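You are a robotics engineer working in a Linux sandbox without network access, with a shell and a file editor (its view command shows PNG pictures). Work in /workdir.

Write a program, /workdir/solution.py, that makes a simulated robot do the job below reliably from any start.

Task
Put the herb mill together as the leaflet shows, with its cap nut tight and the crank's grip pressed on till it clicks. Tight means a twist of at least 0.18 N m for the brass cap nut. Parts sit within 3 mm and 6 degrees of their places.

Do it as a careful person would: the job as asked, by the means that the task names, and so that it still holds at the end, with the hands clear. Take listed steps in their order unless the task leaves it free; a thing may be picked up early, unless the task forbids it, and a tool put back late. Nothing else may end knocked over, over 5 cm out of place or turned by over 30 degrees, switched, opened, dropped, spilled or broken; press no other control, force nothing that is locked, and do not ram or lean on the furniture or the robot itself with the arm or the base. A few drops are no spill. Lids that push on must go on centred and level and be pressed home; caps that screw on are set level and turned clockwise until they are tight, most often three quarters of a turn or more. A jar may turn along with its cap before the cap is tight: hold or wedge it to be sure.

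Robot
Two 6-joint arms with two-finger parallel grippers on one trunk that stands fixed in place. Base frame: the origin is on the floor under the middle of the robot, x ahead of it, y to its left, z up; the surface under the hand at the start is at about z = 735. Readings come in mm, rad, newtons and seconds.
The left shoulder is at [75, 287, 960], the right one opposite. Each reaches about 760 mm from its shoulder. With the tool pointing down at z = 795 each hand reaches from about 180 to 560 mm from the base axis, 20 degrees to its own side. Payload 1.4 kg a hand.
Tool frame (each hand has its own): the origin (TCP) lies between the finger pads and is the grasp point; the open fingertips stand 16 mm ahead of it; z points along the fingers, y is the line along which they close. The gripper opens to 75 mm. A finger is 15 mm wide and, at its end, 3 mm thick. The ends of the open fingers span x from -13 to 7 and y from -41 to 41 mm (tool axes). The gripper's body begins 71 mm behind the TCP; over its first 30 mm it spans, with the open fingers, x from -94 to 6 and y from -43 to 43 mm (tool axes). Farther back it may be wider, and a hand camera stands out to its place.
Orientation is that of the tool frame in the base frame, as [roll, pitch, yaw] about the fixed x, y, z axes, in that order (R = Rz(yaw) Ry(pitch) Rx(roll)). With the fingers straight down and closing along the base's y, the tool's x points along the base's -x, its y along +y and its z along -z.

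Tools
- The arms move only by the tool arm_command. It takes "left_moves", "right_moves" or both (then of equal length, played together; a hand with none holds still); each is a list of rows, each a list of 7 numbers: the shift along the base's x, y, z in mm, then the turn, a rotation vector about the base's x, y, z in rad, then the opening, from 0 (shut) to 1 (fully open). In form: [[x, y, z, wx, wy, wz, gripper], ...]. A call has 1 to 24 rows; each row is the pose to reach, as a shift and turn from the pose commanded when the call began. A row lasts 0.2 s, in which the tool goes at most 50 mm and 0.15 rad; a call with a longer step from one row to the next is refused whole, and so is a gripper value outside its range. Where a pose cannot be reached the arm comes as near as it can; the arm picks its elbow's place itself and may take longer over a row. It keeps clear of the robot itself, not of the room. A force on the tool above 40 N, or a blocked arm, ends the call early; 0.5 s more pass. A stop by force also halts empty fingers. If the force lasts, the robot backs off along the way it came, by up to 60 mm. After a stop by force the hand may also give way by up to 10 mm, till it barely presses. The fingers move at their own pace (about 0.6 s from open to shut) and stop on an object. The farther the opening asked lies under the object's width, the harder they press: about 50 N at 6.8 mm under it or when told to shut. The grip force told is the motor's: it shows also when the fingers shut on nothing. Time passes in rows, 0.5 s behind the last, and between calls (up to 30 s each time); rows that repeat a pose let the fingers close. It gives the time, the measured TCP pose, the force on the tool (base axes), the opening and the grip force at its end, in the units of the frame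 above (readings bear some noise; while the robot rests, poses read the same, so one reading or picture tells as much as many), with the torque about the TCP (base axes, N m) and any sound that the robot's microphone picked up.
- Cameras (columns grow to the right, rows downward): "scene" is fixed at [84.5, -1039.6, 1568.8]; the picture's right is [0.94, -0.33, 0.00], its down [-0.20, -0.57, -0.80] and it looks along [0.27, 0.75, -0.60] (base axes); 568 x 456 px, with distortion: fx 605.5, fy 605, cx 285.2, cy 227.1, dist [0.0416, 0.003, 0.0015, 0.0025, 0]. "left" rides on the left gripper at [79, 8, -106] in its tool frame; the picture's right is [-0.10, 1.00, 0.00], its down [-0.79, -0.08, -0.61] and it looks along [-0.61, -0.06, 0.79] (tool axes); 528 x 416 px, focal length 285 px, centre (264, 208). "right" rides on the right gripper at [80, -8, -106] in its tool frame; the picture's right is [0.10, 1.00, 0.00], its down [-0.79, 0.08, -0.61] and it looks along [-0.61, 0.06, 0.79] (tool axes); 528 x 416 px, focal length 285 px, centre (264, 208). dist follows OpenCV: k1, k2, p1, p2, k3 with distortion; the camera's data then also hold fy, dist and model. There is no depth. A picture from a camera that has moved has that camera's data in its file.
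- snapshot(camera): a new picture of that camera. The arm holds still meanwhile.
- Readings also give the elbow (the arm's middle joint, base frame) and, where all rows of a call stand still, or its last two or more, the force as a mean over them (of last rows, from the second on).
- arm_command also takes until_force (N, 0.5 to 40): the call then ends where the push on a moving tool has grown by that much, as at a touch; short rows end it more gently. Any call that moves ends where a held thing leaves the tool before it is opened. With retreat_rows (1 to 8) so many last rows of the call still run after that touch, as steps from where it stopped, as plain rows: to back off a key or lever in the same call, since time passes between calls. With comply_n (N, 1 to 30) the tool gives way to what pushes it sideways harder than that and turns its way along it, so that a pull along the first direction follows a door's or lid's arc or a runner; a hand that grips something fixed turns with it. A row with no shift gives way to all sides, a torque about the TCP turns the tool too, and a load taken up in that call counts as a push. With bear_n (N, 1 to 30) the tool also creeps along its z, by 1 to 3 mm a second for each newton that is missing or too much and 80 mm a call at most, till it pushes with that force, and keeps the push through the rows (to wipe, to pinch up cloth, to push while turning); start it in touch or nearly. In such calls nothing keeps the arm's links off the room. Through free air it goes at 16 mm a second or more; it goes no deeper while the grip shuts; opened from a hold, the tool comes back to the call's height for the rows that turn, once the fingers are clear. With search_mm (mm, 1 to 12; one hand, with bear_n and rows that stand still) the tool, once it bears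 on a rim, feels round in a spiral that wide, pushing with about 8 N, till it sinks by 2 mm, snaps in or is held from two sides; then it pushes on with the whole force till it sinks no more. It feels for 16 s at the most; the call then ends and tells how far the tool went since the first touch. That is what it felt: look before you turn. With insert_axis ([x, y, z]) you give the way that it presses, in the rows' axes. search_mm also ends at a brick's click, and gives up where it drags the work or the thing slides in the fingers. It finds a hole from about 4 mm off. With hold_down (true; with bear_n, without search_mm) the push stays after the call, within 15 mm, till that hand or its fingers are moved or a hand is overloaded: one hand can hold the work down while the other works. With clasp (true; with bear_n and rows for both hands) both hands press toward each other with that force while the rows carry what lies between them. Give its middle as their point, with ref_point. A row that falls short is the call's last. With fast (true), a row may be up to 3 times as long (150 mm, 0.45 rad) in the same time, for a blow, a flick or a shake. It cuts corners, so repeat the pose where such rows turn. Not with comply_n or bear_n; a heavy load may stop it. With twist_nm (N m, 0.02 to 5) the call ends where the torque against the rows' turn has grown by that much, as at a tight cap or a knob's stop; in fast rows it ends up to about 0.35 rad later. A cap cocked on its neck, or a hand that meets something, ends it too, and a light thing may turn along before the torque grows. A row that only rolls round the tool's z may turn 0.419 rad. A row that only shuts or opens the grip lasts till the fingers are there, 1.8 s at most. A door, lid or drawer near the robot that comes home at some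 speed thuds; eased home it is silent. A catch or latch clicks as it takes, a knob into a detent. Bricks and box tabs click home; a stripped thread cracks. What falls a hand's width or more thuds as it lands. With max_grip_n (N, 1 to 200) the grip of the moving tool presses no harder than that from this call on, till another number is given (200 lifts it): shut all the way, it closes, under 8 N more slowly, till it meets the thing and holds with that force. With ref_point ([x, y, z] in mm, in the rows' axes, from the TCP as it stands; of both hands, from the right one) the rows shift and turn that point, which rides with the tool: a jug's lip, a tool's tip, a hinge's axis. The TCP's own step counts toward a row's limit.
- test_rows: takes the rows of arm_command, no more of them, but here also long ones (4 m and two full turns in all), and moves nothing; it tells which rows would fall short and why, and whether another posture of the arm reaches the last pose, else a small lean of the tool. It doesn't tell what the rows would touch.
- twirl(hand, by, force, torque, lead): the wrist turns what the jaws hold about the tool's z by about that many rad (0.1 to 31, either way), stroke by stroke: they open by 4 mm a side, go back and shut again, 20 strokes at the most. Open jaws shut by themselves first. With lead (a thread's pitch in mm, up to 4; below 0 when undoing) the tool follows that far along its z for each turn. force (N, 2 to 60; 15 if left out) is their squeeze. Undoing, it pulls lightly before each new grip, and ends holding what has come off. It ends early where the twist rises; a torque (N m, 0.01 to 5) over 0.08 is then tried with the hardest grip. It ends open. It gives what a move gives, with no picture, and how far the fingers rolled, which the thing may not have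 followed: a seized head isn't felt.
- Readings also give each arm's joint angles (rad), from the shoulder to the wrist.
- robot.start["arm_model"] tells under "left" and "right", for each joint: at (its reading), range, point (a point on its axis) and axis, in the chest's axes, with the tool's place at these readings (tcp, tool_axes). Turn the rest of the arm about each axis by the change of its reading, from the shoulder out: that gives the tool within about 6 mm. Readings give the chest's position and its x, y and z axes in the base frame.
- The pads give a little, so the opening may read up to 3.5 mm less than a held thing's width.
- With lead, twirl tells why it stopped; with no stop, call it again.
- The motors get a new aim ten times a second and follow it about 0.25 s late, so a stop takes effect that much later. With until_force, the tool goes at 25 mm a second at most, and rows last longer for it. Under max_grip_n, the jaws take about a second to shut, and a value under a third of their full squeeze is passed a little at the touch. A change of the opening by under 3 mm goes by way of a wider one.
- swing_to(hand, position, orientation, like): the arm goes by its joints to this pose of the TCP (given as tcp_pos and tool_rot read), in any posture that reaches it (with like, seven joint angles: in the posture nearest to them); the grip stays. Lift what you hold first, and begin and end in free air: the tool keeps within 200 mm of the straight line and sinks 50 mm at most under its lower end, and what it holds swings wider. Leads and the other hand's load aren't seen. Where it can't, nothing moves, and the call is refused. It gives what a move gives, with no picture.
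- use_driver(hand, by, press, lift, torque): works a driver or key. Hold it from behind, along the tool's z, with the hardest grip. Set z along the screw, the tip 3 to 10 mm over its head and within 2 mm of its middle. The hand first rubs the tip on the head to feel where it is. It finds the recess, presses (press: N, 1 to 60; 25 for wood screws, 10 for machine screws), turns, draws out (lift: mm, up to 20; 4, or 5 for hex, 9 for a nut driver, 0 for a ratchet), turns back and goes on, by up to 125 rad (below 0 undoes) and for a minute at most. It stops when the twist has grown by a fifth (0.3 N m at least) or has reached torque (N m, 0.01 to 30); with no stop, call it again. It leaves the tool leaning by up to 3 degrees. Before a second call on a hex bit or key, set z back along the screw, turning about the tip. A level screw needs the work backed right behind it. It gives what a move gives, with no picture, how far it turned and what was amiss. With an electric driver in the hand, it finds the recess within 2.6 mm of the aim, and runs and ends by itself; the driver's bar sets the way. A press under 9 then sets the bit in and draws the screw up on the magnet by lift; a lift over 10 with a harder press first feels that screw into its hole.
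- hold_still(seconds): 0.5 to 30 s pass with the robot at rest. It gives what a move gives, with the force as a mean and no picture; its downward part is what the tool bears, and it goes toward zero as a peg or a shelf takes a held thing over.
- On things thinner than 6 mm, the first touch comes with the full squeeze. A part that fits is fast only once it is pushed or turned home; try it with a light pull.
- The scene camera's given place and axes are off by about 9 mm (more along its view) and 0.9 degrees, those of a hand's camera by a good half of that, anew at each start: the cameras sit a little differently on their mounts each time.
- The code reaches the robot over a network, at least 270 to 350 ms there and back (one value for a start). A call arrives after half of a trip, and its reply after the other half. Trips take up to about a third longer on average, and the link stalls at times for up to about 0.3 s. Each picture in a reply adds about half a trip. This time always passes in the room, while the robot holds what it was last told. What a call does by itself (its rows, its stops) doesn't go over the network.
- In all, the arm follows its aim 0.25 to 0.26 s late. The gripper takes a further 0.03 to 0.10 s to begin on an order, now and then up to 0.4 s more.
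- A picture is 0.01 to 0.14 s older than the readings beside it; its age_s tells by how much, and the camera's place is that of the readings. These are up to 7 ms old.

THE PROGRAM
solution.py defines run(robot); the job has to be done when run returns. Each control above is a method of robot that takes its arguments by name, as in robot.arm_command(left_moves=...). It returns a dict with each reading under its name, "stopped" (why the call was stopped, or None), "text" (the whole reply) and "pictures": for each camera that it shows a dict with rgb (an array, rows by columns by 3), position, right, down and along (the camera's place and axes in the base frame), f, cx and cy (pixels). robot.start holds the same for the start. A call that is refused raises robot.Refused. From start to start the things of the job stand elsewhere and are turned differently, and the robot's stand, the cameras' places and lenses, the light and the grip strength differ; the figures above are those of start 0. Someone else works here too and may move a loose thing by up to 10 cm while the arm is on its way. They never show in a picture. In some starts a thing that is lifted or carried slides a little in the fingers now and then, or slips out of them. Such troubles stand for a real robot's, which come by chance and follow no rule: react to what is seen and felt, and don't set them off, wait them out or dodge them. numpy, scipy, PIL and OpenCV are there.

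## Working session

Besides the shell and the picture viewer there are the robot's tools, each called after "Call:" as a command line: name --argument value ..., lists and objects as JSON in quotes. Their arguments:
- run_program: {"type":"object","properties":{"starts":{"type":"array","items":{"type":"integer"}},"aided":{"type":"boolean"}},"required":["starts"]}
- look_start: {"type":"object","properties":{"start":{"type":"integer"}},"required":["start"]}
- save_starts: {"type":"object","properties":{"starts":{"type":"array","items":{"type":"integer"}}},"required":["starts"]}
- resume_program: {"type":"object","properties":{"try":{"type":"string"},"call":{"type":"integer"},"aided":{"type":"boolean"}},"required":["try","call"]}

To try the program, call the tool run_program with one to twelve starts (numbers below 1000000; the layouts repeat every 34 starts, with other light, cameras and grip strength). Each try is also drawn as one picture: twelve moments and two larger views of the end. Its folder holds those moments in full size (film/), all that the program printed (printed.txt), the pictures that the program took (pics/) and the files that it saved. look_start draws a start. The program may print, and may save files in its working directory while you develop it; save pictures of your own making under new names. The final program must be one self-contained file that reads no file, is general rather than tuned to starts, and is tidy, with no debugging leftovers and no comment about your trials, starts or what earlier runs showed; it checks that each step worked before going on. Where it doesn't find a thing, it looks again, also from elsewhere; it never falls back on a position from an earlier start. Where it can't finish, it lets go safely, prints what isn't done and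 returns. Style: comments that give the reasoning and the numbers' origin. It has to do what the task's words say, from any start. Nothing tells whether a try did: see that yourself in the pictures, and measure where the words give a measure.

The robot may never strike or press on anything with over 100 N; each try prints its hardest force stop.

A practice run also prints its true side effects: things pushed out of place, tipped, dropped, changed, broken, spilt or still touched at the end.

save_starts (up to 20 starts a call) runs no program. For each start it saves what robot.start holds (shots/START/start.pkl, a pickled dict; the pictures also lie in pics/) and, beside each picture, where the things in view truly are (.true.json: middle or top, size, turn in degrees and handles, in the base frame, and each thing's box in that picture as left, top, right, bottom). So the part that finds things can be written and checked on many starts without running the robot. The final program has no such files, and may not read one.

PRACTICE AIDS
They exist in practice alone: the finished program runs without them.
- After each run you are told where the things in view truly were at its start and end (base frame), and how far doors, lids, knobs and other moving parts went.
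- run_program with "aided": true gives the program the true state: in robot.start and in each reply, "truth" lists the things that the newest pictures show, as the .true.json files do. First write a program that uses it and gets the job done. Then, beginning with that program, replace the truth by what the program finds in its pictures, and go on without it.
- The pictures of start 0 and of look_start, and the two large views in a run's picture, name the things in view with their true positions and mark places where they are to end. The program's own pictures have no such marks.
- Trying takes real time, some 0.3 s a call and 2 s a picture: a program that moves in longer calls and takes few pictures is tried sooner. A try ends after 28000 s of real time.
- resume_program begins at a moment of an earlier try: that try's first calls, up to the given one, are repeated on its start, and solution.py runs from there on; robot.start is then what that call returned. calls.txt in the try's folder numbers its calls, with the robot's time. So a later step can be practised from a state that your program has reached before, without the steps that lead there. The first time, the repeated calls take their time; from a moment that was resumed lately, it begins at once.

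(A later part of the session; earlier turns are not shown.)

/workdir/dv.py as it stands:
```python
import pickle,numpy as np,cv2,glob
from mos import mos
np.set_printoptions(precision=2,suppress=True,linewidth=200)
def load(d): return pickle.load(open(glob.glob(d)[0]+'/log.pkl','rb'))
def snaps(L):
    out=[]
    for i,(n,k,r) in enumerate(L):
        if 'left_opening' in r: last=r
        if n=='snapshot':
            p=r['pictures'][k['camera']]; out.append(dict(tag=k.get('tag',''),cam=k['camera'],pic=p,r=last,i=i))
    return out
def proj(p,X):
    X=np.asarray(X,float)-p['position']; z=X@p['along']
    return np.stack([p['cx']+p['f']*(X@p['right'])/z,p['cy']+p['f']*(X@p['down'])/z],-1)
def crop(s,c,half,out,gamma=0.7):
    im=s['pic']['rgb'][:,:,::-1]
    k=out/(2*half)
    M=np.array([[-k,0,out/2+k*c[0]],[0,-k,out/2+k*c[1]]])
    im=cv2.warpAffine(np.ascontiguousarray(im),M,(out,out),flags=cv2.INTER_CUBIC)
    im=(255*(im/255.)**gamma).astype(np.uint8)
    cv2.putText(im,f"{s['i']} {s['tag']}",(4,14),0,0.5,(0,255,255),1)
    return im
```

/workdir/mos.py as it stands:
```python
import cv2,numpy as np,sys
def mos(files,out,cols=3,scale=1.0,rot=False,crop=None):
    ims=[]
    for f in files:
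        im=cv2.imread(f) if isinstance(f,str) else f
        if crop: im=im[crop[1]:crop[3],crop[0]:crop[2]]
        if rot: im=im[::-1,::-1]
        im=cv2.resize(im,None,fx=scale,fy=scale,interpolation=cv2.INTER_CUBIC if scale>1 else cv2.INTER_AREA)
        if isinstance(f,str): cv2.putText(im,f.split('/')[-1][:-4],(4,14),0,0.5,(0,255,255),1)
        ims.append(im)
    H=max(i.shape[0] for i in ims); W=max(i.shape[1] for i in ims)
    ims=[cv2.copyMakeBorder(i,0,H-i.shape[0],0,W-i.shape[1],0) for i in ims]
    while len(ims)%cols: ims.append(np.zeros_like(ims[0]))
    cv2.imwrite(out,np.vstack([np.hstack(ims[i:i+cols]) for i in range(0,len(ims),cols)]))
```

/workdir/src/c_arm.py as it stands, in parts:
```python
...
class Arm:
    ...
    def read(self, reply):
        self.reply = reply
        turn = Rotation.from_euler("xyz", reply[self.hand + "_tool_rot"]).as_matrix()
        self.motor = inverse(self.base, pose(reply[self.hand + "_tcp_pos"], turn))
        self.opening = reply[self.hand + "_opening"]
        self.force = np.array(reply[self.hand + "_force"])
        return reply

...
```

Call:
run_program --starts '[0,1,2,3,4,5,6,7,8,9,10,11]' --aided true

```text
start 0: the program ran to its end; ended at 89 s after 52 calls; force stops 0; side effects: none; picture: runs/010_start0/film.png
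truly, at the start (base frame, mm): mill body middle [507.0, -101.0, 785.0], turned -160.0 degrees; brass screen middle [413.0, 41.0, 751.0], turned -24.0 degrees; ring burr middle [534.0, 104.0, 756.0], turned 50.0 degrees; cone burr middle [194.0, 78.0, 790.0], turned 3.0 degrees; red hopper middle [259.0, 294.0, 769.0], turned -44.0 degrees; hopper lid middle [542.0, -257.0, 753.0], turned 173.0 degrees; white spacer middle [331.0, -44.0, 751.0], turned 172.0 degrees; crank middle [206.0, -70.0, 754.0], turned 106.0 degrees; catch box middle [418.0, -307.0, 763.0], turned 161.0 degrees; brass cap nut middle [232.0, -379.0, 754.0], turned -122.0 degrees; crank grip middle [203.0, -295.0, 753.0], turned 56.0 degrees; mill work board middle [368.0, -54.0, 745.0], turned -90.0 degrees
truly, at the end (base frame, mm): mill body middle [507.0, -101.0, 785.0], turned -160.0 degrees; brass screen middle [413.0, 41.0, 751.0], turned -24.0 degrees; ring burr middle [534.0, 104.0, 756.0], turned 50.0 degrees; cone burr middle [194.0, 78.0, 790.0], turned 3.0 degrees; red hopper middle [259.0, 294.0, 769.0], turned -44.0 degrees; hopper lid middle [542.0, -257.0, 753.0], turned 173.0 degrees; white spacer middle [331.0, -44.0, 751.0], turned 172.0 degrees; crank middle [206.0, -70.0, 754.0], turned 106.0 degrees; catch box middle [418.0, -307.0, 763.0], turned 161.0 degrees; brass cap nut middle [232.0, -379.0, 754.0], turned -122.0 degrees; crank grip middle [203.0, -295.0, 753.0], turned 56.0 degrees; mill work board middle [368.0, -54.0, 745.0], turned -90.0 degrees; door lever middle [-61.0, 622.0, 1021.0], turned to -0.0 degrees (shut 0.0, open 40.0)
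truly, parts that move: door lever turns from 0 (shut) to 40 (open) degrees: -0 at the start, -0 to -0 on the way, -0 at the end
  !! 6 snapshot None ['taken: ']
  !! 8 snapshot None ['taken: ']
  !! 10 snapshot None ['taken: ']
  !! 12 snapshot None ['taken: ']
  !! 14 snapshot None ['taken: ']
  !! 16 snapshot None ['taken: ']
  !! 18 snapshot None ['taken: ']
  !! 20 snapshot None ['taken: ']
  !! 22 snapshot None ['taken: ']
  !! 24 snapshot None ['taken: ']
  !! 26 snapshot None ['taken: ']
  !! 30 snapshot None ['taken: ']
  !! 32 snapshot None ['taken: ']
  !! 34 snapshot None ['taken: ']
  !! 36 snapshot None ['taken: ']
  !! 38 snapshot None ['taken: ']
  !! 40 snapshot None ['taken: ']
  !! 42 snapshot None ['taken: ']
  !! 44 snapshot None ['taken: ']
  !! 46 snapshot None ['taken: ']
  !! 48 snapshot None ['taken: ']
  !! 50 snapshot None ['taken: ']

start 1: the program ran to its end; ended at 95 s after 54 calls; force stops 0; side effects: none; picture: runs/010_start1/film.png
truly, at the start (base frame, mm): mill body middle [417.0, -62.0, 786.0], turned -90.0 degrees; brass screen middle [368.0, 291.0, 751.0], turned 164.0 degrees; ring burr middle [507.0, 258.0, 759.0], turned -79.0 degrees; cone burr middle [255.0, 193.0, 799.0], turned 154.0 degrees; red hopper middle [525.0, 115.0, 766.0], turned 107.0 degrees; hopper lid middle [504.0, -218.0, 756.0], turned 119.0 degrees; white spacer middle [220.0, 109.0, 751.0], turned 142.0 degrees; crank middle [248.0, -399.0, 757.0], turned 11.0 degrees; catch box middle [465.0, -360.0, 763.0], turned -68.0 degrees; brass cap nut middle [554.0, -44.0, 745.0], turned -3.0 degrees; crank grip middle [220.0, -132.0, 762.0], turned -159.0 degrees; mill work board middle [357.0, -62.0, 745.0], turned -90.0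 degrees
truly, at the end (base frame, mm): mill body middle [417.0, -62.0, 786.0], turned -90.0 degrees; brass screen middle [368.0, 291.0, 751.0], turned 164.0 degrees; ring burr middle [507.0, 258.0, 759.0], turned -79.0 degrees; cone burr middle [255.0, 193.0, 799.0], turned 154.0 degrees; red hopper middle [525.0, 115.0, 766.0], turned 107.0 degrees; hopper lid middle [504.0, -218.0, 756.0], turned 119.0 degrees; white spacer middle [220.0, 109.0, 751.0], turned 142.0 degrees; crank middle [248.0, -399.0, 757.0], turned 11.0 degrees; catch box middle [465.0, -360.0, 763.0], turned -68.0 degrees; brass cap nut middle [554.0, -44.0, 745.0], turned -3.0 degrees; crank grip middle [220.0, -132.0, 762.0], turned -159.0 degrees; mill work board middle [357.0, -62.0, 745.0], turned -90.0 degrees
truly, parts that move: door lever turns from 0 (shut) to 40 (open) degrees: -0 at the start, -0 to -0 on the way, -0 at the end
  !! 6 snapshot None ['taken: ']
  !! 8 snapshot None ['taken: ']
  !! 10 snapshot None ['taken: ']
  !! 12 snapshot None ['taken: ']
  !! 14 snapshot None ['taken: ']
  !! 16 snapshot None ['taken: ']
  !! 18 snapshot None ['taken: ']
  !! 20 snapshot None ['taken: ']
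  !! 22 snapshot None ['taken: ']
  !! 24 snapshot None ['taken: ']
  !! 27 snapshot None ['taken: ']
  !! 31 snapshot None ['taken: ']
  !! 33 snapshot None ['taken: ']
  !! 35 snapshot None ['taken: ']
  !! 37 snapshot None ['taken: ']
  !! 39 snapshot None ['taken: ']
  !! 41 snapshot None ['taken: ']
  !! 43 snapshot None ['taken: ']
  !! 45 snapshot None ['taken: ']
  !! 47 snapshot None ['taken: ']
  !! 49 snapshot None ['taken: ']
  !! 52 snapshot None ['taken: ']

start 2: the program ran to its end; ended at 86 s after 52 calls; force stops 0; side effects: none; picture: runs/010_start2/film.png
truly, at the start (base frame, mm): mill body middle [604.0, -102.0, 786.0], turned 4.0 degrees; brass screen middle [396.0, 89.0, 751.0], turned 61.0 degrees; ring burr middle [556.0, 362.0, 759.0], turned -133.0 degrees; cone burr middle [475.0, 338.0, 799.0], turned 8.0 degrees; red hopper middle [622.0, 101.0, 769.0], turned 3.0 degrees; hopper lid middle [620.0, -238.0, 756.0], turned 1.0 degrees; white spacer middle [540.0, 73.0, 751.0], turned -99.0 degrees; crank middle [408.0, -74.0, 757.0], turned 64.0 degrees; catch box middle [498.0, -237.0, 763.0], turned 95.0 degrees; brass cap nut middle [394.0, -375.0, 754.0], turned 60.0 degrees; crank grip middle [525.0, -328.0, 762.0], turned 159.0 degrees; mill work board middle [498.0, -27.0, 745.0], turned -89.0 degrees
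truly, at the end (base frame, mm): mill body middle [604.0, -102.0, 786.0], turned 4.0 degrees; brass screen middle [396.0, 89.0, 751.0], turned 61.0 degrees; ring burr middle [556.0, 362.0, 759.0], turned -133.0 degrees; cone burr middle [475.0, 338.0, 799.0], turned 8.0 degrees; red hopper middle [622.0, 101.0, 769.0], turned 3.0 degrees; hopper lid middle [620.0, -238.0, 756.0], turned 1.0 degrees; white spacer middle [540.0, 73.0, 751.0], turned -99.0 degrees; crank middle [408.0, -74.0, 757.0], turned 64.0 degrees; catch box middle [498.0, -237.0, 763.0], turned 95.0 degrees; brass cap nut middle [394.0, -375.0, 754.0], turned 60.0 degrees; crank grip middle [525.0, -328.0, 762.0], turned 159.0 degrees; door lever middle [89.0, 622.0, 1021.0], turned to -0.0 degrees (shut 0.0, open 40.0)
truly, parts that move: door lever turns from 0 (shut) to 40 (open) degrees: -0 at the start, -0 to -0 on the way, -0 at the end
  !! 6 snapshot None ['taken: ']
  !! 8 snapshot None ['taken: ']
  !! 10 snapshot None ['taken: ']
  !! 12 snapshot None ['taken: ']
  !! 14 snapshot None ['taken: ']
  !! 16 snapshot None ['taken: ']
  !! 18 snapshot None ['taken: ']
  !! 20 snapshot None ['taken: ']
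  !! 22 snapshot None ['taken: ']
  !! 24 snapshot None ['taken: ']
  !! 26 snapshot None ['taken: ']
  !! 30 snapshot None ['taken: ']
  !! 32 snapshot None ['taken: ']
  !! 34 snapshot None ['taken: ']
  !! 36 snapshot None ['taken: ']
  !! 38 snapshot None ['taken: ']
  !! 40 snapshot None ['taken: ']
  !! 42 snapshot None ['taken: ']
  !! 44 snapshot None ['taken: ']
  !! 46 snapshot None ['taken: ']
  !! 48 snapshot None ['taken: ']
  !! 50 snapshot None ['taken: ']

start 3: the program ran to its end; ended at 89 s after 53 calls; force stops 0; side effects: none; picture: runs/010_start3/film.png
truly, at the start (base frame, mm): mill body middle [576.0, -154.0, 783.0], turned -11.0 degrees; brass screen middle [313.0, -66.0, 751.0], turned -35.0 degrees; ring burr middle [280.0, -153.0, 759.0], turned 6.0 degrees; cone burr middle [533.0, 23.0, 799.0], turned -3.0 degrees; red hopper middle [376.0, 42.0, 769.0], turned -168.0 degrees; hopper lid middle [468.0, -370.0, 756.0], turned 179.0 degrees; white spacer middle [551.0, 151.0, 751.0], turned -127.0 degrees; crank middle [467.0, -514.0, 757.0], turned 71.0 degrees; catch box middle [289.0, -292.0, 763.0], turned -100.0 degrees; brass cap nut middle [571.0, -294.0, 748.0], turned -54.0 degrees; crank grip middle [597.0, -383.0, 753.0], turned -54.0 degrees; mill work board middle [411.0, -134.0, 745.0], turned -90.0 degrees
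truly, at the end (base frame, mm): mill body middle [576.0, -154.0, 783.0], turned -11.0 degrees; brass screen middle [313.0, -66.0, 751.0], turned -35.0 degrees; ring burr middle [280.0, -153.0, 759.0], turned 6.0 degrees; cone burr middle [533.0, 23.0, 799.0], turned -3.0 degrees; red hopper middle [376.0, 42.0, 769.0], turned -168.0 degrees; hopper lid middle [468.0, -370.0, 756.0], turned 179.0 degrees; white spacer middle [551.0, 151.0, 751.0], turned -127.0 degrees; crank middle [467.0, -514.0, 757.0], turned 71.0 degrees; catch box middle [289.0, -292.0, 763.0], turned -100.0 degrees; brass cap nut middle [571.0, -294.0, 748.0], turned -54.0 degrees; crank grip middle [597.0, -383.0, 753.0], turned -54.0 degrees; door lever middle [-11.0, 522.0, 1021.0], turned to -0.0 degrees (shut 0.0, open 40.0); mill work board middle [411.0, -134.0, 745.0], turned -90.0 degrees
truly, parts that move: door lever turns from 0 (shut) to 40 (open) degrees: -0 at the start, -0 to -0 on the way, -0 at the end
  !! 6 snapshot None ['taken: ']
  !! 8 snapshot None ['taken: ']
  !! 10 snapshot None ['taken: ']
  !! 12 snapshot None ['taken: ']
  !! 14 snapshot None ['taken: ']
  !! 16 snapshot None ['taken: ']
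  !! 18 snapshot None ['taken: ']
  !! 20 snapshot None ['taken: ']
  !! 22 snapshot None ['taken: ']
  !! 24 snapshot None ['taken: ']
  !! 26 snapshot None ['taken: ']
  !! 30 snapshot None ['taken: ']
  !! 32 snapshot None ['taken: ']
  !! 34 snapshot None ['taken: ']
  !! 36 snapshot None ['taken: ']
  !! 38 snapshot None ['taken: ']
  !! 40 snapshot None ['taken: ']
  !! 42 snapshot None ['taken: ']
  !! 44 snapshot None ['taken: ']
  !! 47 snapshot None ['taken: ']
  !! 49 snapshot None ['taken: ']
  !! 51 snapshot None ['taken: ']

start 4: the program ran to its end; ended at 92 s after 53 calls; force stops 0; side effects: none; picture: runs/010_start4/film.png
truly, at the start (base frame, mm): mill body middle [433.0, -20.0, 786.0], turned -92.0 degrees; brass screen middle [565.0, 12.0, 751.0], turned -102.0 degrees; ring burr middle [337.0, 145.0, 759.0], turned 169.0 degrees; cone burr middle [464.0, 336.0, 799.0], turned -45.0 degrees; red hopper middle [532.0, 175.0, 769.0], turned -54.0 degrees; hopper lid middle [629.0, -345.0, 754.0], turned -7.0 degrees; white spacer middle [647.0, 184.0, 742.0], turned -69.0 degrees; crank middle [391.0, -393.0, 757.0], turned -46.0 degrees; catch box middle [327.0, -220.0, 763.0], turned -168.0 degrees; brass cap nut middle [638.0, -96.0, 745.0], turned -126.0 degrees; crank grip middle [328.0, -83.0, 762.0], turned -168.0 degrees; mill work board middle [461.0, -34.0, 745.0], turned -90.0 degrees
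truly, at the end (base frame, mm): mill body middle [433.0, -20.0, 786.0], turned -92.0 degrees; brass screen middle [565.0, 12.0, 751.0], turned -102.0 degrees; ring burr middle [337.0, 145.0, 759.0], turned 169.0 degrees; cone burr middle [464.0, 336.0, 799.0], turned -45.0 degrees; red hopper middle [532.0, 175.0, 769.0], turned -54.0 degrees; hopper lid middle [629.0, -345.0, 754.0], turned -7.0 degrees; white spacer middle [647.0, 184.0, 742.0], turned -69.0 degrees; crank middle [391.0, -393.0, 757.0], turned -46.0 degrees; catch box middle [327.0, -220.0, 763.0], turned -168.0 degrees; brass cap nut middle [638.0, -96.0, 745.0], turned -126.0 degrees; crank grip middle [328.0, -83.0, 762.0], turned -168.0 degrees
  !! 6 snapshot None ['taken: ']
  !! 8 snapshot None ['taken: ']
  !! 10 snapshot None ['taken: ']
  !! 12 snapshot None ['taken: ']
  !! 14 snapshot None ['taken: ']
  !! 16 snapshot None ['taken: ']
  !! 18 snapshot None ['taken: ']
  !! 20 snapshot None ['taken: ']
  !! 22 snapshot None ['taken: ']
  !! 24 snapshot None ['taken: ']
  !! 27 snapshot None ['taken: ']
  !! 31 snapshot None ['taken: ']
  !! 33 snapshot None ['taken: ']
  !! 35 snapshot None ['taken: ']
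  !! 37 snapshot None ['taken: ']
  !! 39 snapshot None ['taken: ']
  !! 41 snapshot None ['taken: ']
  !! 43 snapshot None ['taken: ']
  !! 45 snapshot None ['taken: ']
  !! 47 snapshot None ['taken: ']
  !! 49 snapshot None ['taken: ']
  !! 51 snapshot None ['taken: ']

start 5: the program ran to its end; ended at 94 s after 53 calls; force stops 0; side effects: none; picture: runs/010_start5/film.png
truly, at the start (base frame, mm): mill body middle [545.0, -46.0, 785.0], turned 7.0 degrees; brass screen middle [376.0, 97.0, 751.0], turned 8.0 degrees; ring burr middle [321.0, 245.0, 759.0], turned 132.0 degrees; cone burr middle [482.0, 322.0, 799.0], turned -16.0 degrees; red hopper middle [582.0, 214.0, 766.0], turned 115.0 degrees; hopper lid middle [486.0, -204.0, 756.0], turned -90.0 degrees; white spacer middle [310.0, 33.0, 751.0], turned 113.0 degrees; crank middle [337.0, -309.0, 762.0], turned -46.0 degrees; catch box middle [281.0, -91.0, 763.0], turned -71.0 degrees; brass cap nut middle [586.0, -321.0, 745.0], turned 149.0 degrees; crank grip middle [464.0, -374.0, 762.0], turned 105.0 degrees; mill work board middle [411.0, -34.0, 745.0], turned -90.0 degrees
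truly, at the end (base frame, mm): mill body middle [545.0, -46.0, 785.0], turned 7.0 degrees; brass screen middle [376.0, 97.0, 751.0], turned 8.0 degrees; ring burr middle [321.0, 245.0, 759.0], turned 132.0 degrees; cone burr middle [482.0, 322.0, 799.0], turned -16.0 degrees; red hopper middle [582.0, 214.0, 766.0], turned 115.0 degrees; hopper lid middle [486.0, -204.0, 756.0], turned -90.0 degrees; white spacer middle [310.0, 33.0, 751.0], turned 113.0 degrees; crank middle [337.0, -309.0, 762.0], turned -46.0 degrees; catch box middle [281.0, -91.0, 763.0], turned -71.0 degrees; brass cap nut middle [586.0, -321.0, 745.0], turned 149.0 degrees; crank grip middle [464.0, -374.0, 762.0], turned 105.0 degrees; mill work board middle [411.0, -34.0, 745.0], turned -90.0 degrees
  !! 6 snapshot None ['taken: ']
  !! 8 snapshot None ['taken: ']
  !! 10 snapshot None ['taken: ']
  !! 12 snapshot None ['taken: ']
  !! 14 snapshot None ['taken: ']
  !! 16 snapshot None ['taken: ']
  !! 18 snapshot None ['taken: ']
  !! 20 snapshot None ['taken: ']
  !! 22 snapshot None ['taken: ']
  !! 24 snapshot None ['taken: ']
  !! 26 snapshot None ['taken: ']
  !! 30 snapshot None ['taken: ']
  !! 32 snapshot None ['taken: ']
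  !! 34 snapshot None ['taken: ']
  !! 36 snapshot None ['taken: ']
  !! 38 snapshot None ['taken: ']
  !! 40 snapshot None ['taken: ']
  !! 42 snapshot None ['taken: ']
  !! 44 snapshot None ['taken: ']
  !! 46 snapshot None ['taken: ']
  !! 48 snapshot None ['taken: ']
  !! 51 snapshot None ['taken: ']

start 6: the program ran to its end; ended at 91 s after 54 calls; force stops 0; side effects: none; picture: runs/010_start6/film.png
truly, at the start (base frame, mm): mill body middle [509.0, 9.0, 784.0], turned -72.0 degrees; brass screen middle [300.0, -128.0, 751.0], turned -48.0 degrees; ring burr middle [407.0, 162.0, 759.0], turned 70.0 degrees; cone burr middle [263.0, 318.0, 799.0], turned -105.0 degrees; red hopper middle [448.0, 282.0, 769.0], turned -155.0 degrees; hopper lid middle [469.0, -147.0, 756.0], turned 79.0 degrees; white spacer middle [292.0, 397.0, 751.0], turned -24.0 degrees; crank middle [329.0, -341.0, 757.0], turned -16.0 degrees; catch box middle [232.0, 0.0, 763.0], turned -60.0 degrees; brass cap nut middle [383.0, -3.0, 754.0], turned -167.0 degrees; crank grip middle [462.0, -307.0, 762.0], turned -162.0 degrees; mill work board middle [358.0, 15.0, 745.0], turned -91.0 degrees
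truly, at the end (base frame, mm): mill body middle [509.0, 9.0, 784.0], turned -72.0 degrees; brass screen middle [300.0, -128.0, 751.0], turned -48.0 degrees; ring burr middle [407.0, 162.0, 759.0], turned 70.0 degrees; cone burr middle [263.0, 318.0, 799.0], turned -105.0 degrees; red hopper middle [448.0, 282.0, 769.0], turned -155.0 degrees; hopper lid middle [469.0, -147.0, 756.0], turned 79.0 degrees; crank middle [329.0, -341.0, 757.0], turned -16.0 degrees; catch box middle [232.0, 0.0, 763.0], turned -60.0 degrees; brass cap nut middle [383.0, -3.0, 754.0], turned -167.0 degrees; crank grip middle [462.0, -307.0, 762.0], turned -162.0 degrees; mill work board middle [358.0, 15.0, 745.0], turned -91.0 degrees
  !! 6 snapshot None ['taken: ']
  !! 8 snapshot None ['taken: ']
  !! 10 snapshot None ['taken: ']
  !! 12 snapshot None ['taken: ']
  !! 14 snapshot None ['taken: ']
  !! 16 snapshot None ['taken: ']
  !! 18 snapshot None ['taken: ']
  !! 20 snapshot None ['taken: ']
  !! 22 snapshot None ['taken: ']
  !! 24 snapshot None ['taken: ']
  !! 27 snapshot None ['taken: ']
  !! 31 snapshot None ['taken: ']
  !! 33 snapshot None ['taken: ']
  !! 35 snapshot None ['taken: ']
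  !! 37 snapshot None ['taken: ']
  !! 39 snapshot None ['taken: ']
  !! 41 snapshot None ['taken: ']
  !! 43 snapshot None ['taken: ']
  !! 45 snapshot None ['taken: ']
  !! 47 snapshot None ['taken: ']
  !! 49 snapshot None ['taken: ']
  !! 52 snapshot None ['taken: ']

start 7: the program ran to its end; ended at 92 s after 52 calls; force stops 0; side effects: none; picture: runs/010_start7/film.png
truly, at the start (base frame, mm): mill body middle [470.0, -112.0, 786.0], turned -151.0 degrees; brass screen middle [430.0, 285.0, 751.0], turned -169.0 degrees; ring burr middle [253.0, 243.0, 759.0], turned -24.0 degrees; cone burr middle [511.0, 163.0, 799.0], turned 139.0 degrees; red hopper middle [387.0, 82.0, 769.0], turned -92.0 degrees; hopper lid middle [394.0, -279.0, 756.0], turned -77.0 degrees; white spacer middle [345.0, 2.0, 751.0], turned -89.0 degrees; crank middle [282.0, -456.0, 757.0], turned -51.0 degrees; catch box middle [222.0, -209.0, 763.0], turned -166.0 degrees; brass cap nut middle [397.0, -447.0, 754.0], turned -153.0 degrees; crank grip middle [276.0, -360.0, 762.0], turned 98.0 degrees; mill work board middle [362.0, -93.0, 745.0], turned -90.0 degrees; mill leaflet middle [734.0, -96.0, 868.0], turned -106.0 degrees
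truly, at the end (base frame, mm): mill body middle [470.0, -112.0, 786.0], turned -151.0 degrees; brass screen middle [430.0, 285.0, 751.0], turned -169.0 degrees; ring burr middle [253.0, 243.0, 759.0], turned -24.0 degrees; cone burr middle [511.0, 163.0, 799.0], turned 139.0 degrees; red hopper middle [387.0, 82.0, 769.0], turned -92.0 degrees; hopper lid middle [394.0, -279.0, 756.0], turned -77.0 degrees; white spacer middle [345.0, 2.0, 751.0], turned -89.0 degrees; crank middle [282.0, -456.0, 757.0], turned -51.0 degrees; catch box middle [222.0, -209.0, 763.0], turned -166.0 degrees; brass cap nut middle [397.0, -447.0, 754.0], turned -153.0 degrees; crank grip middle [276.0, -360.0, 762.0], turned 98.0 degrees; mill work board middle [362.0, -93.0, 745.0], turned -90.0 degrees
  !! 6 snapshot None ['taken: ']
  !! 8 snapshot None ['taken: ']
  !! 10 snapshot None ['taken: ']
  !! 12 snapshot None ['taken: ']
  !! 14 snapshot None ['taken: ']
  !! 16 snapshot None ['taken: ']
  !! 18 snapshot None ['taken: ']
  !! 20 snapshot None ['taken: ']
  !! 22 snapshot None ['taken: ']
  !! 24 snapshot None ['taken: ']
  !! 26 snapshot None ['taken: ']
  !! 30 snapshot None ['taken: ']
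  !! 32 snapshot None ['taken: ']
  !! 34 snapshot None ['taken: ']
  !! 36 snapshot None ['taken: ']
  !! 38 snapshot None ['taken: ']
  !! 40 snapshot None ['taken: ']
  !! 42 snapshot None ['taken: ']
  !! 44 snapshot None ['taken: ']
  !! 46 snapshot None ['taken: ']
  !! 48 snapshot None ['taken: ']
  !! 50 snapshot None ['taken: ']

start 8: the program ran to its end; ended at 91 s after 53 calls; force stops 0; side effects: none; picture: runs/010_start8/film.png
truly, at the start (base frame, mm): mill body middle [418.0, 44.0, 786.0], turned 105.0 degrees; brass screen middle [265.0, 115.0, 751.0], turned 169.0 degrees; ring burr middle [421.0, 357.0, 759.0], turned -67.0 degrees; cone burr middle [279.0, 29.0, 799.0], turned 77.0 degrees; red hopper middle [298.0, 314.0, 769.0], turned 122.0 degrees; hopper lid middle [361.0, -247.0, 756.0], turned 141.0 degrees; white spacer middle [307.0, 408.0, 751.0], turned 167.0 degrees; crank middle [184.0, -335.0, 757.0], turned -89.0 degrees; catch box middle [232.0, -102.0, 763.0], turned -70.0 degrees; brass cap nut middle [394.0, -360.0, 754.0], turned 101.0 degrees; crank grip middle [473.0, -251.0, 753.0], turned -14.0 degrees; mill work board middle [311.0, 16.0, 745.0], turned -90.0 degrees
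truly, at the end (base frame, mm): mill body middle [418.0, 44.0, 786.0], turned 105.0 degrees; brass screen middle [265.0, 115.0, 751.0], turned 169.0 degrees; ring burr middle [421.0, 357.0, 759.0], turned -67.0 degrees; cone burr middle [279.0, 29.0, 799.0], turned 77.0 degrees; red hopper middle [298.0, 314.0, 769.0], turned 122.0 degrees; hopper lid middle [361.0, -247.0, 756.0], turned 141.0 degrees; white spacer middle [307.0, 408.0, 751.0], turned 167.0 degrees; crank middle [184.0, -335.0, 757.0], turned -89.0 degrees; catch box middle [232.0, -102.0, 763.0], turned -70.0 degrees; brass cap nut middle [394.0, -360.0, 754.0], turned 101.0 degrees; crank grip middle [473.0, -251.0, 753.0], turned -14.0 degrees; mill work board middle [311.0, 16.0, 745.0], turned -90.0 degrees
  !! 6 snapshot None ['taken: ']
  !! 8 snapshot None ['taken: ']
  !! 10 snapshot None ['taken: ']
  !! 12 snapshot None ['taken: ']
  !! 14 snapshot None ['taken: ']
  !! 16 snapshot None ['taken: ']
  !! 18 snapshot None ['taken: ']
  !! 20 snapshot None ['taken: ']
  !! 22 snapshot None ['taken: ']
  !! 24 snapshot None ['taken: ']
  !! 26 snapshot None ['taken: ']
  !! 31 snapshot None ['taken: ']
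  !! 33 snapshot None ['taken: ']
  !! 35 snapshot None ['taken: ']
  !! 37 snapshot None ['taken: ']
  !! 39 snapshot None ['taken: ']
  !! 41 snapshot None ['taken: ']
  !! 43 snapshot None ['taken: ']
  !! 45 snapshot None ['taken: ']
  !! 47 snapshot None ['taken: ']
  !! 49 snapshot None ['taken: ']
  !! 51 snapshot None ['taken: ']

start 9: the program ran to its end; ended at 92 s after 54 calls; force stops 0; side effects: none; picture: runs/010_start9/film.png
truly, at the start (base frame, mm): mill body middle [508.0, 47.0, 786.0], turned 96.0 degrees; brass screen middle [256.0, 202.0, 750.0], turned 171.0 degrees; ring burr middle [449.0, 191.0, 759.0], turned 5.0 degrees; cone burr middle [435.0, 353.0, 799.0], turned 144.0 degrees; red hopper middle [572.0, 307.0, 768.0], turned 174.0 degrees; hopper lid middle [438.0, -161.0, 756.0], turned -81.0 degrees; white spacer middle [351.0, 343.0, 751.0], turned 21.0 degrees; crank middle [466.0, -347.0, 757.0], turned 133.0 degrees; catch box middle [322.0, -24.0, 763.0], turned 64.0 degrees; brass cap nut middle [598.0, -156.0, 745.0], turned 148.0 degrees; crank grip middle [263.0, -316.0, 762.0], turned 42.0 degrees; mill work board middle [411.0, 16.0, 745.0], turned -90.0 degrees
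truly, at the end (base frame, mm): mill body middle [508.0, 47.0, 786.0], turned 96.0 degrees; brass screen middle [256.0, 202.0, 750.0], turned 171.0 degrees; ring burr middle [449.0, 191.0, 759.0], turned 5.0 degrees; cone burr middle [435.0, 353.0, 799.0], turned 144.0 degrees; red hopper middle [572.0, 307.0, 768.0], turned 174.0 degrees; hopper lid middle [438.0, -161.0, 756.0], turned -81.0 degrees; white spacer middle [351.0, 343.0, 751.0], turned 21.0 degrees; crank middle [466.0, -347.0, 757.0], turned 133.0 degrees; catch box middle [322.0, -24.0, 763.0], turned 64.0 degrees; brass cap nut middle [598.0, -156.0, 745.0], turned 148.0 degrees; crank grip middle [263.0, -316.0, 762.0], turned 42.0 degrees; door lever middle [-11.0, 672.0, 1021.0], turned to -0.0 degrees (shut 0.0, open 40.0); mill work board middle [411.0, 16.0, 745.0], turned -90.0 degrees
truly, parts that move: door lever turns from 0 (shut) to 40 (open) degrees: -0 at the start, -0 to -0 on the way, -0 at the end
  !! 6 snapshot None ['taken: ']
  !! 8 snapshot None ['taken: ']
  !! 10 snapshot None ['taken: ']
  !! 12 snapshot None ['taken: ']
  !! 14 snapshot None ['taken: ']
  !! 16 snapshot None ['taken: ']
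  !! 18 snapshot None ['taken: ']
  !! 20 snapshot None ['taken: ']
  !! 22 snapshot None ['taken: ']
  !! 24 snapshot None ['taken: ']
  !! 27 snapshot None ['taken: ']
  !! 31 snapshot None ['taken: ']
  !! 33 snapshot None ['taken: ']
  !! 35 snapshot None ['taken: ']
  !! 37 snapshot None ['taken: ']
  !! 39 snapshot None ['taken: ']
  !! 41 snapshot None ['taken: ']
  !! 43 snapshot None ['taken: ']
  !! 45 snapshot None ['taken: ']
  !! 47 snapshot None ['taken: ']
  !! 49 snapshot None ['taken: ']
  !! 52 snapshot None ['taken: ']

start 10: the program ran to its end; ended at 92 s after 53 calls; force stops 0; side effects: none; picture: runs/010_start10/film.png
truly, at the start (base frame, mm): mill body middle [563.0, 87.0, 784.0], turned -60.0 degrees; brass screen middle [342.0, 260.0, 751.0], turned -94.0 degrees; ring burr middle [316.0, 95.0, 759.0], turned -119.0 degrees; cone burr middle [280.0, 178.0, 799.0], turned -58.0 degrees; red hopper middle [538.0, 432.0, 769.0], turned -53.0 degrees; hopper lid middle [483.0, -83.0, 756.0], turned -89.0 degrees; white spacer middle [308.0, 422.0, 751.0], turned -136.0 degrees; crank middle [326.0, -190.0, 760.0], turned 163.0 degrees; catch box middle [526.0, -199.0, 763.0], turned 6.0 degrees; brass cap nut middle [344.0, -273.0, 754.0], turned 156.0 degrees; crank grip middle [442.0, -211.0, 762.0], turned 72.0 degrees; mill work board middle [405.0, 86.0, 745.0], turned -89.0 degrees
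truly, at the end (base frame, mm): mill body middle [563.0, 87.0, 784.0], turned -60.0 degrees; brass screen middle [342.0, 260.0, 751.0], turned -94.0 degrees; ring burr middle [316.0, 95.0, 759.0], turned -119.0 degrees; red hopper middle [538.0, 432.0, 769.0], turned -53.0 degrees; hopper lid middle [483.0, -83.0, 756.0], turned -89.0 degrees; white spacer middle [308.0, 422.0, 751.0], turned -136.0 degrees; crank middle [326.0, -190.0, 760.0], turned 163.0 degrees; catch box middle [526.0, -199.0, 763.0], turned 6.0 degrees; brass cap nut middle [344.0, -273.0, 754.0], turned 156.0 degrees; crank grip middle [442.0, -211.0, 762.0], turned 72.0 degrees; mill work board middle [405.0, 86.0, 745.0], turned -89.0 degrees
  !! 6 snapshot None ['taken: ']
  !! 8 snapshot None ['taken: ']
  !! 10 snapshot None ['taken: ']
  !! 12 snapshot None ['taken: ']
  !! 14 snapshot None ['taken: ']
  !! 16 snapshot None ['taken: ']
  !! 18 snapshot None ['taken: ']
  !! 20 snapshot None ['taken: ']
  !! 22 snapshot None ['taken: ']
  !! 24 snapshot None ['taken: ']
  !! 27 snapshot None ['taken: ']
  !! 31 snapshot None ['taken: ']
  !! 33 snapshot None ['taken: ']
  !! 35 snapshot None ['taken: ']
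  !! 37 snapshot None ['taken: ']
  !! 39 snapshot None ['taken: ']
  !! 41 snapshot None ['taken: ']
  !! 43 snapshot None ['taken: ']
  !! 45 snapshot None ['taken: ']
  !! 47 snapshot None ['taken: ']
  !! 49 snapshot None ['taken: ']
  !! 51 snapshot None ['taken: ']

start 11: the program crashed; ended at 72 s after 45 calls; force stops 0; side effects: none; picture: runs/010_start11/film.png
truly, at the start (base frame, mm): mill body middle [387.0, -167.0, 786.0], turned -90.0 degrees; brass screen middle [292.0, -32.0, 751.0], turned -135.0 degrees; ring burr middle [378.0, 103.0, 759.0], turned 64.0 degrees; cone burr middle [547.0, -58.0, 790.0], turned -7.0 degrees; red hopper middle [525.0, 81.0, 767.0], turned -74.0 degrees; hopper lid middle [454.0, -426.0, 756.0], turned -69.0 degrees; white spacer middle [507.0, -177.0, 751.0], turned 41.0 degrees; crank middle [277.0, -483.0, 757.0], turned -174.0 degrees; catch box middle [227.0, -226.0, 763.0], turned 16.0 degrees; brass cap nut middle [351.0, -438.0, 754.0], turned 2.0 degrees; crank grip middle [547.0, -231.0, 753.0], turned 101.0 degrees; mill work board middle [361.0, -134.0, 745.0], turned -90.0 degrees
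truly, at the end (base frame, mm): mill body middle [387.0, -167.0, 786.0], turned -90.0 degrees; brass screen middle [292.0, -32.0, 751.0], turned -135.0 degrees; ring burr middle [378.0, 103.0, 759.0], turned 64.0 degrees; cone burr middle [547.0, -58.0, 790.0], turned -7.0 degrees; red hopper middle [525.0, 81.0, 767.0], turned -74.0 degrees; hopper lid middle [454.0, -426.0, 756.0], turned -69.0 degrees; white spacer middle [507.0, -177.0, 751.0], turned 41.0 degrees; crank middle [277.0, -483.0, 757.0], turned -174.0 degrees; catch box middle [227.0, -226.0, 763.0], turned 16.0 degrees; brass cap nut middle [351.0, -438.0, 754.0], turned 2.0 degrees; crank grip middle [547.0, -231.0, 753.0], turned 101.0 degrees; mill work board middle [361.0, -134.0, 745.0], turned -90.0 degrees
  !! 6 snapshot None ['taken: ']
  !! 8 snapshot None ['taken: ']
  !! 10 snapshot None ['taken: ']
  !! 12 snapshot None ['taken: ']
  !! 14 snapshot None ['taken: ']
  !! 16 snapshot None ['taken: ']
  !! 18 snapshot None ['taken: ']
  !! 20 snapshot None ['taken: ']
  !! 22 snapshot None ['taken: ']
  !! 24 snapshot None ['taken: ']
  !! 26 snapshot None ['taken: ']
  !! 30 snapshot None ['taken: ']
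  !! 32 snapshot None ['taken: ']
  !! 34 snapshot None ['taken: ']
  !! 36 snapshot None ['taken: ']
  !! 38 snapshot None ['taken: ']
  !! 40 snapshot None ['taken: ']
  !! 42 snapshot None ['taken: ']
  !! 43 arm_command None ["right hand out of reach, approached as far as the arm can: row 2 (row 2: the arm would meet the robot's body; short by 11.0 mm and 0.07 rad)"]
  !! 44 snapshot None ['taken: ']
REFUSED 45 arm_command row 2 steps farther than a row can; nothing moved
Traceback (most recent call last):
  File "solution.py", line 337, in run
    a.follow([mid if np.isnan(up).any() else up,j],40); snap(a,'cal')
    ~~~~~~~~^^^^^^^^^^^^^^^^^^^^^^^^^^^^^^^^^^^^^^^^^^
  File "solution.py", line 241, in follow
    self.send(np.array(aims), **options)
    ~~~~~~~~~^^^^^^^^^^^^^^^^^^^^^^^^^^^
  File "solution.py", line 212, in send
    self.read(self.robot.arm_command(**{self.hand + "_moves": rows}, **options))
              ~~~~~~~~~~~~~~~~~~~~~~^^^^^^^^^^^^^^^^^^^^^^^^^^^^^^^^^^^^^^^^^^^
  File "solution.py", line 298, in call
    try: r = getattr(s.r, name)(**k)
             ~~~~~~~~~~~~~~~~~~^^^^^
Refused: row 2 steps farther than a row can; nothing moved
```

```bash
cd /workdir; export OPENBLAS_NUM_THREADS=1; python3 - <<'E'
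s=open('dv.py').read()
s=s.replace("def load(d): return pickle.load(open(glob.glob(d)[0]+'/log.pkl','rb'))","""def load(d):
    L=pickle.load(open(sorted(glob.glob(d))[-1]+'/log.pkl','rb'))
    for n,k,r in L:
        for p in r.get('pictures',{}).values():
            if p.get('png') is not None: p['rgb']=cv2.imdecode(p['png'],1)
    return L""")
open('dv.py','w').write(s)
E
python3 - <<'E'
from dv import *
L=load('runs/010_start5'); S=[s for s in snaps(L) if s['tag']=='survey']
mos([s['pic']['rgb'][:290][::-1,::-1,::-1] for s in S],'v/a.png',3)
E
```

```text
(no output)
```

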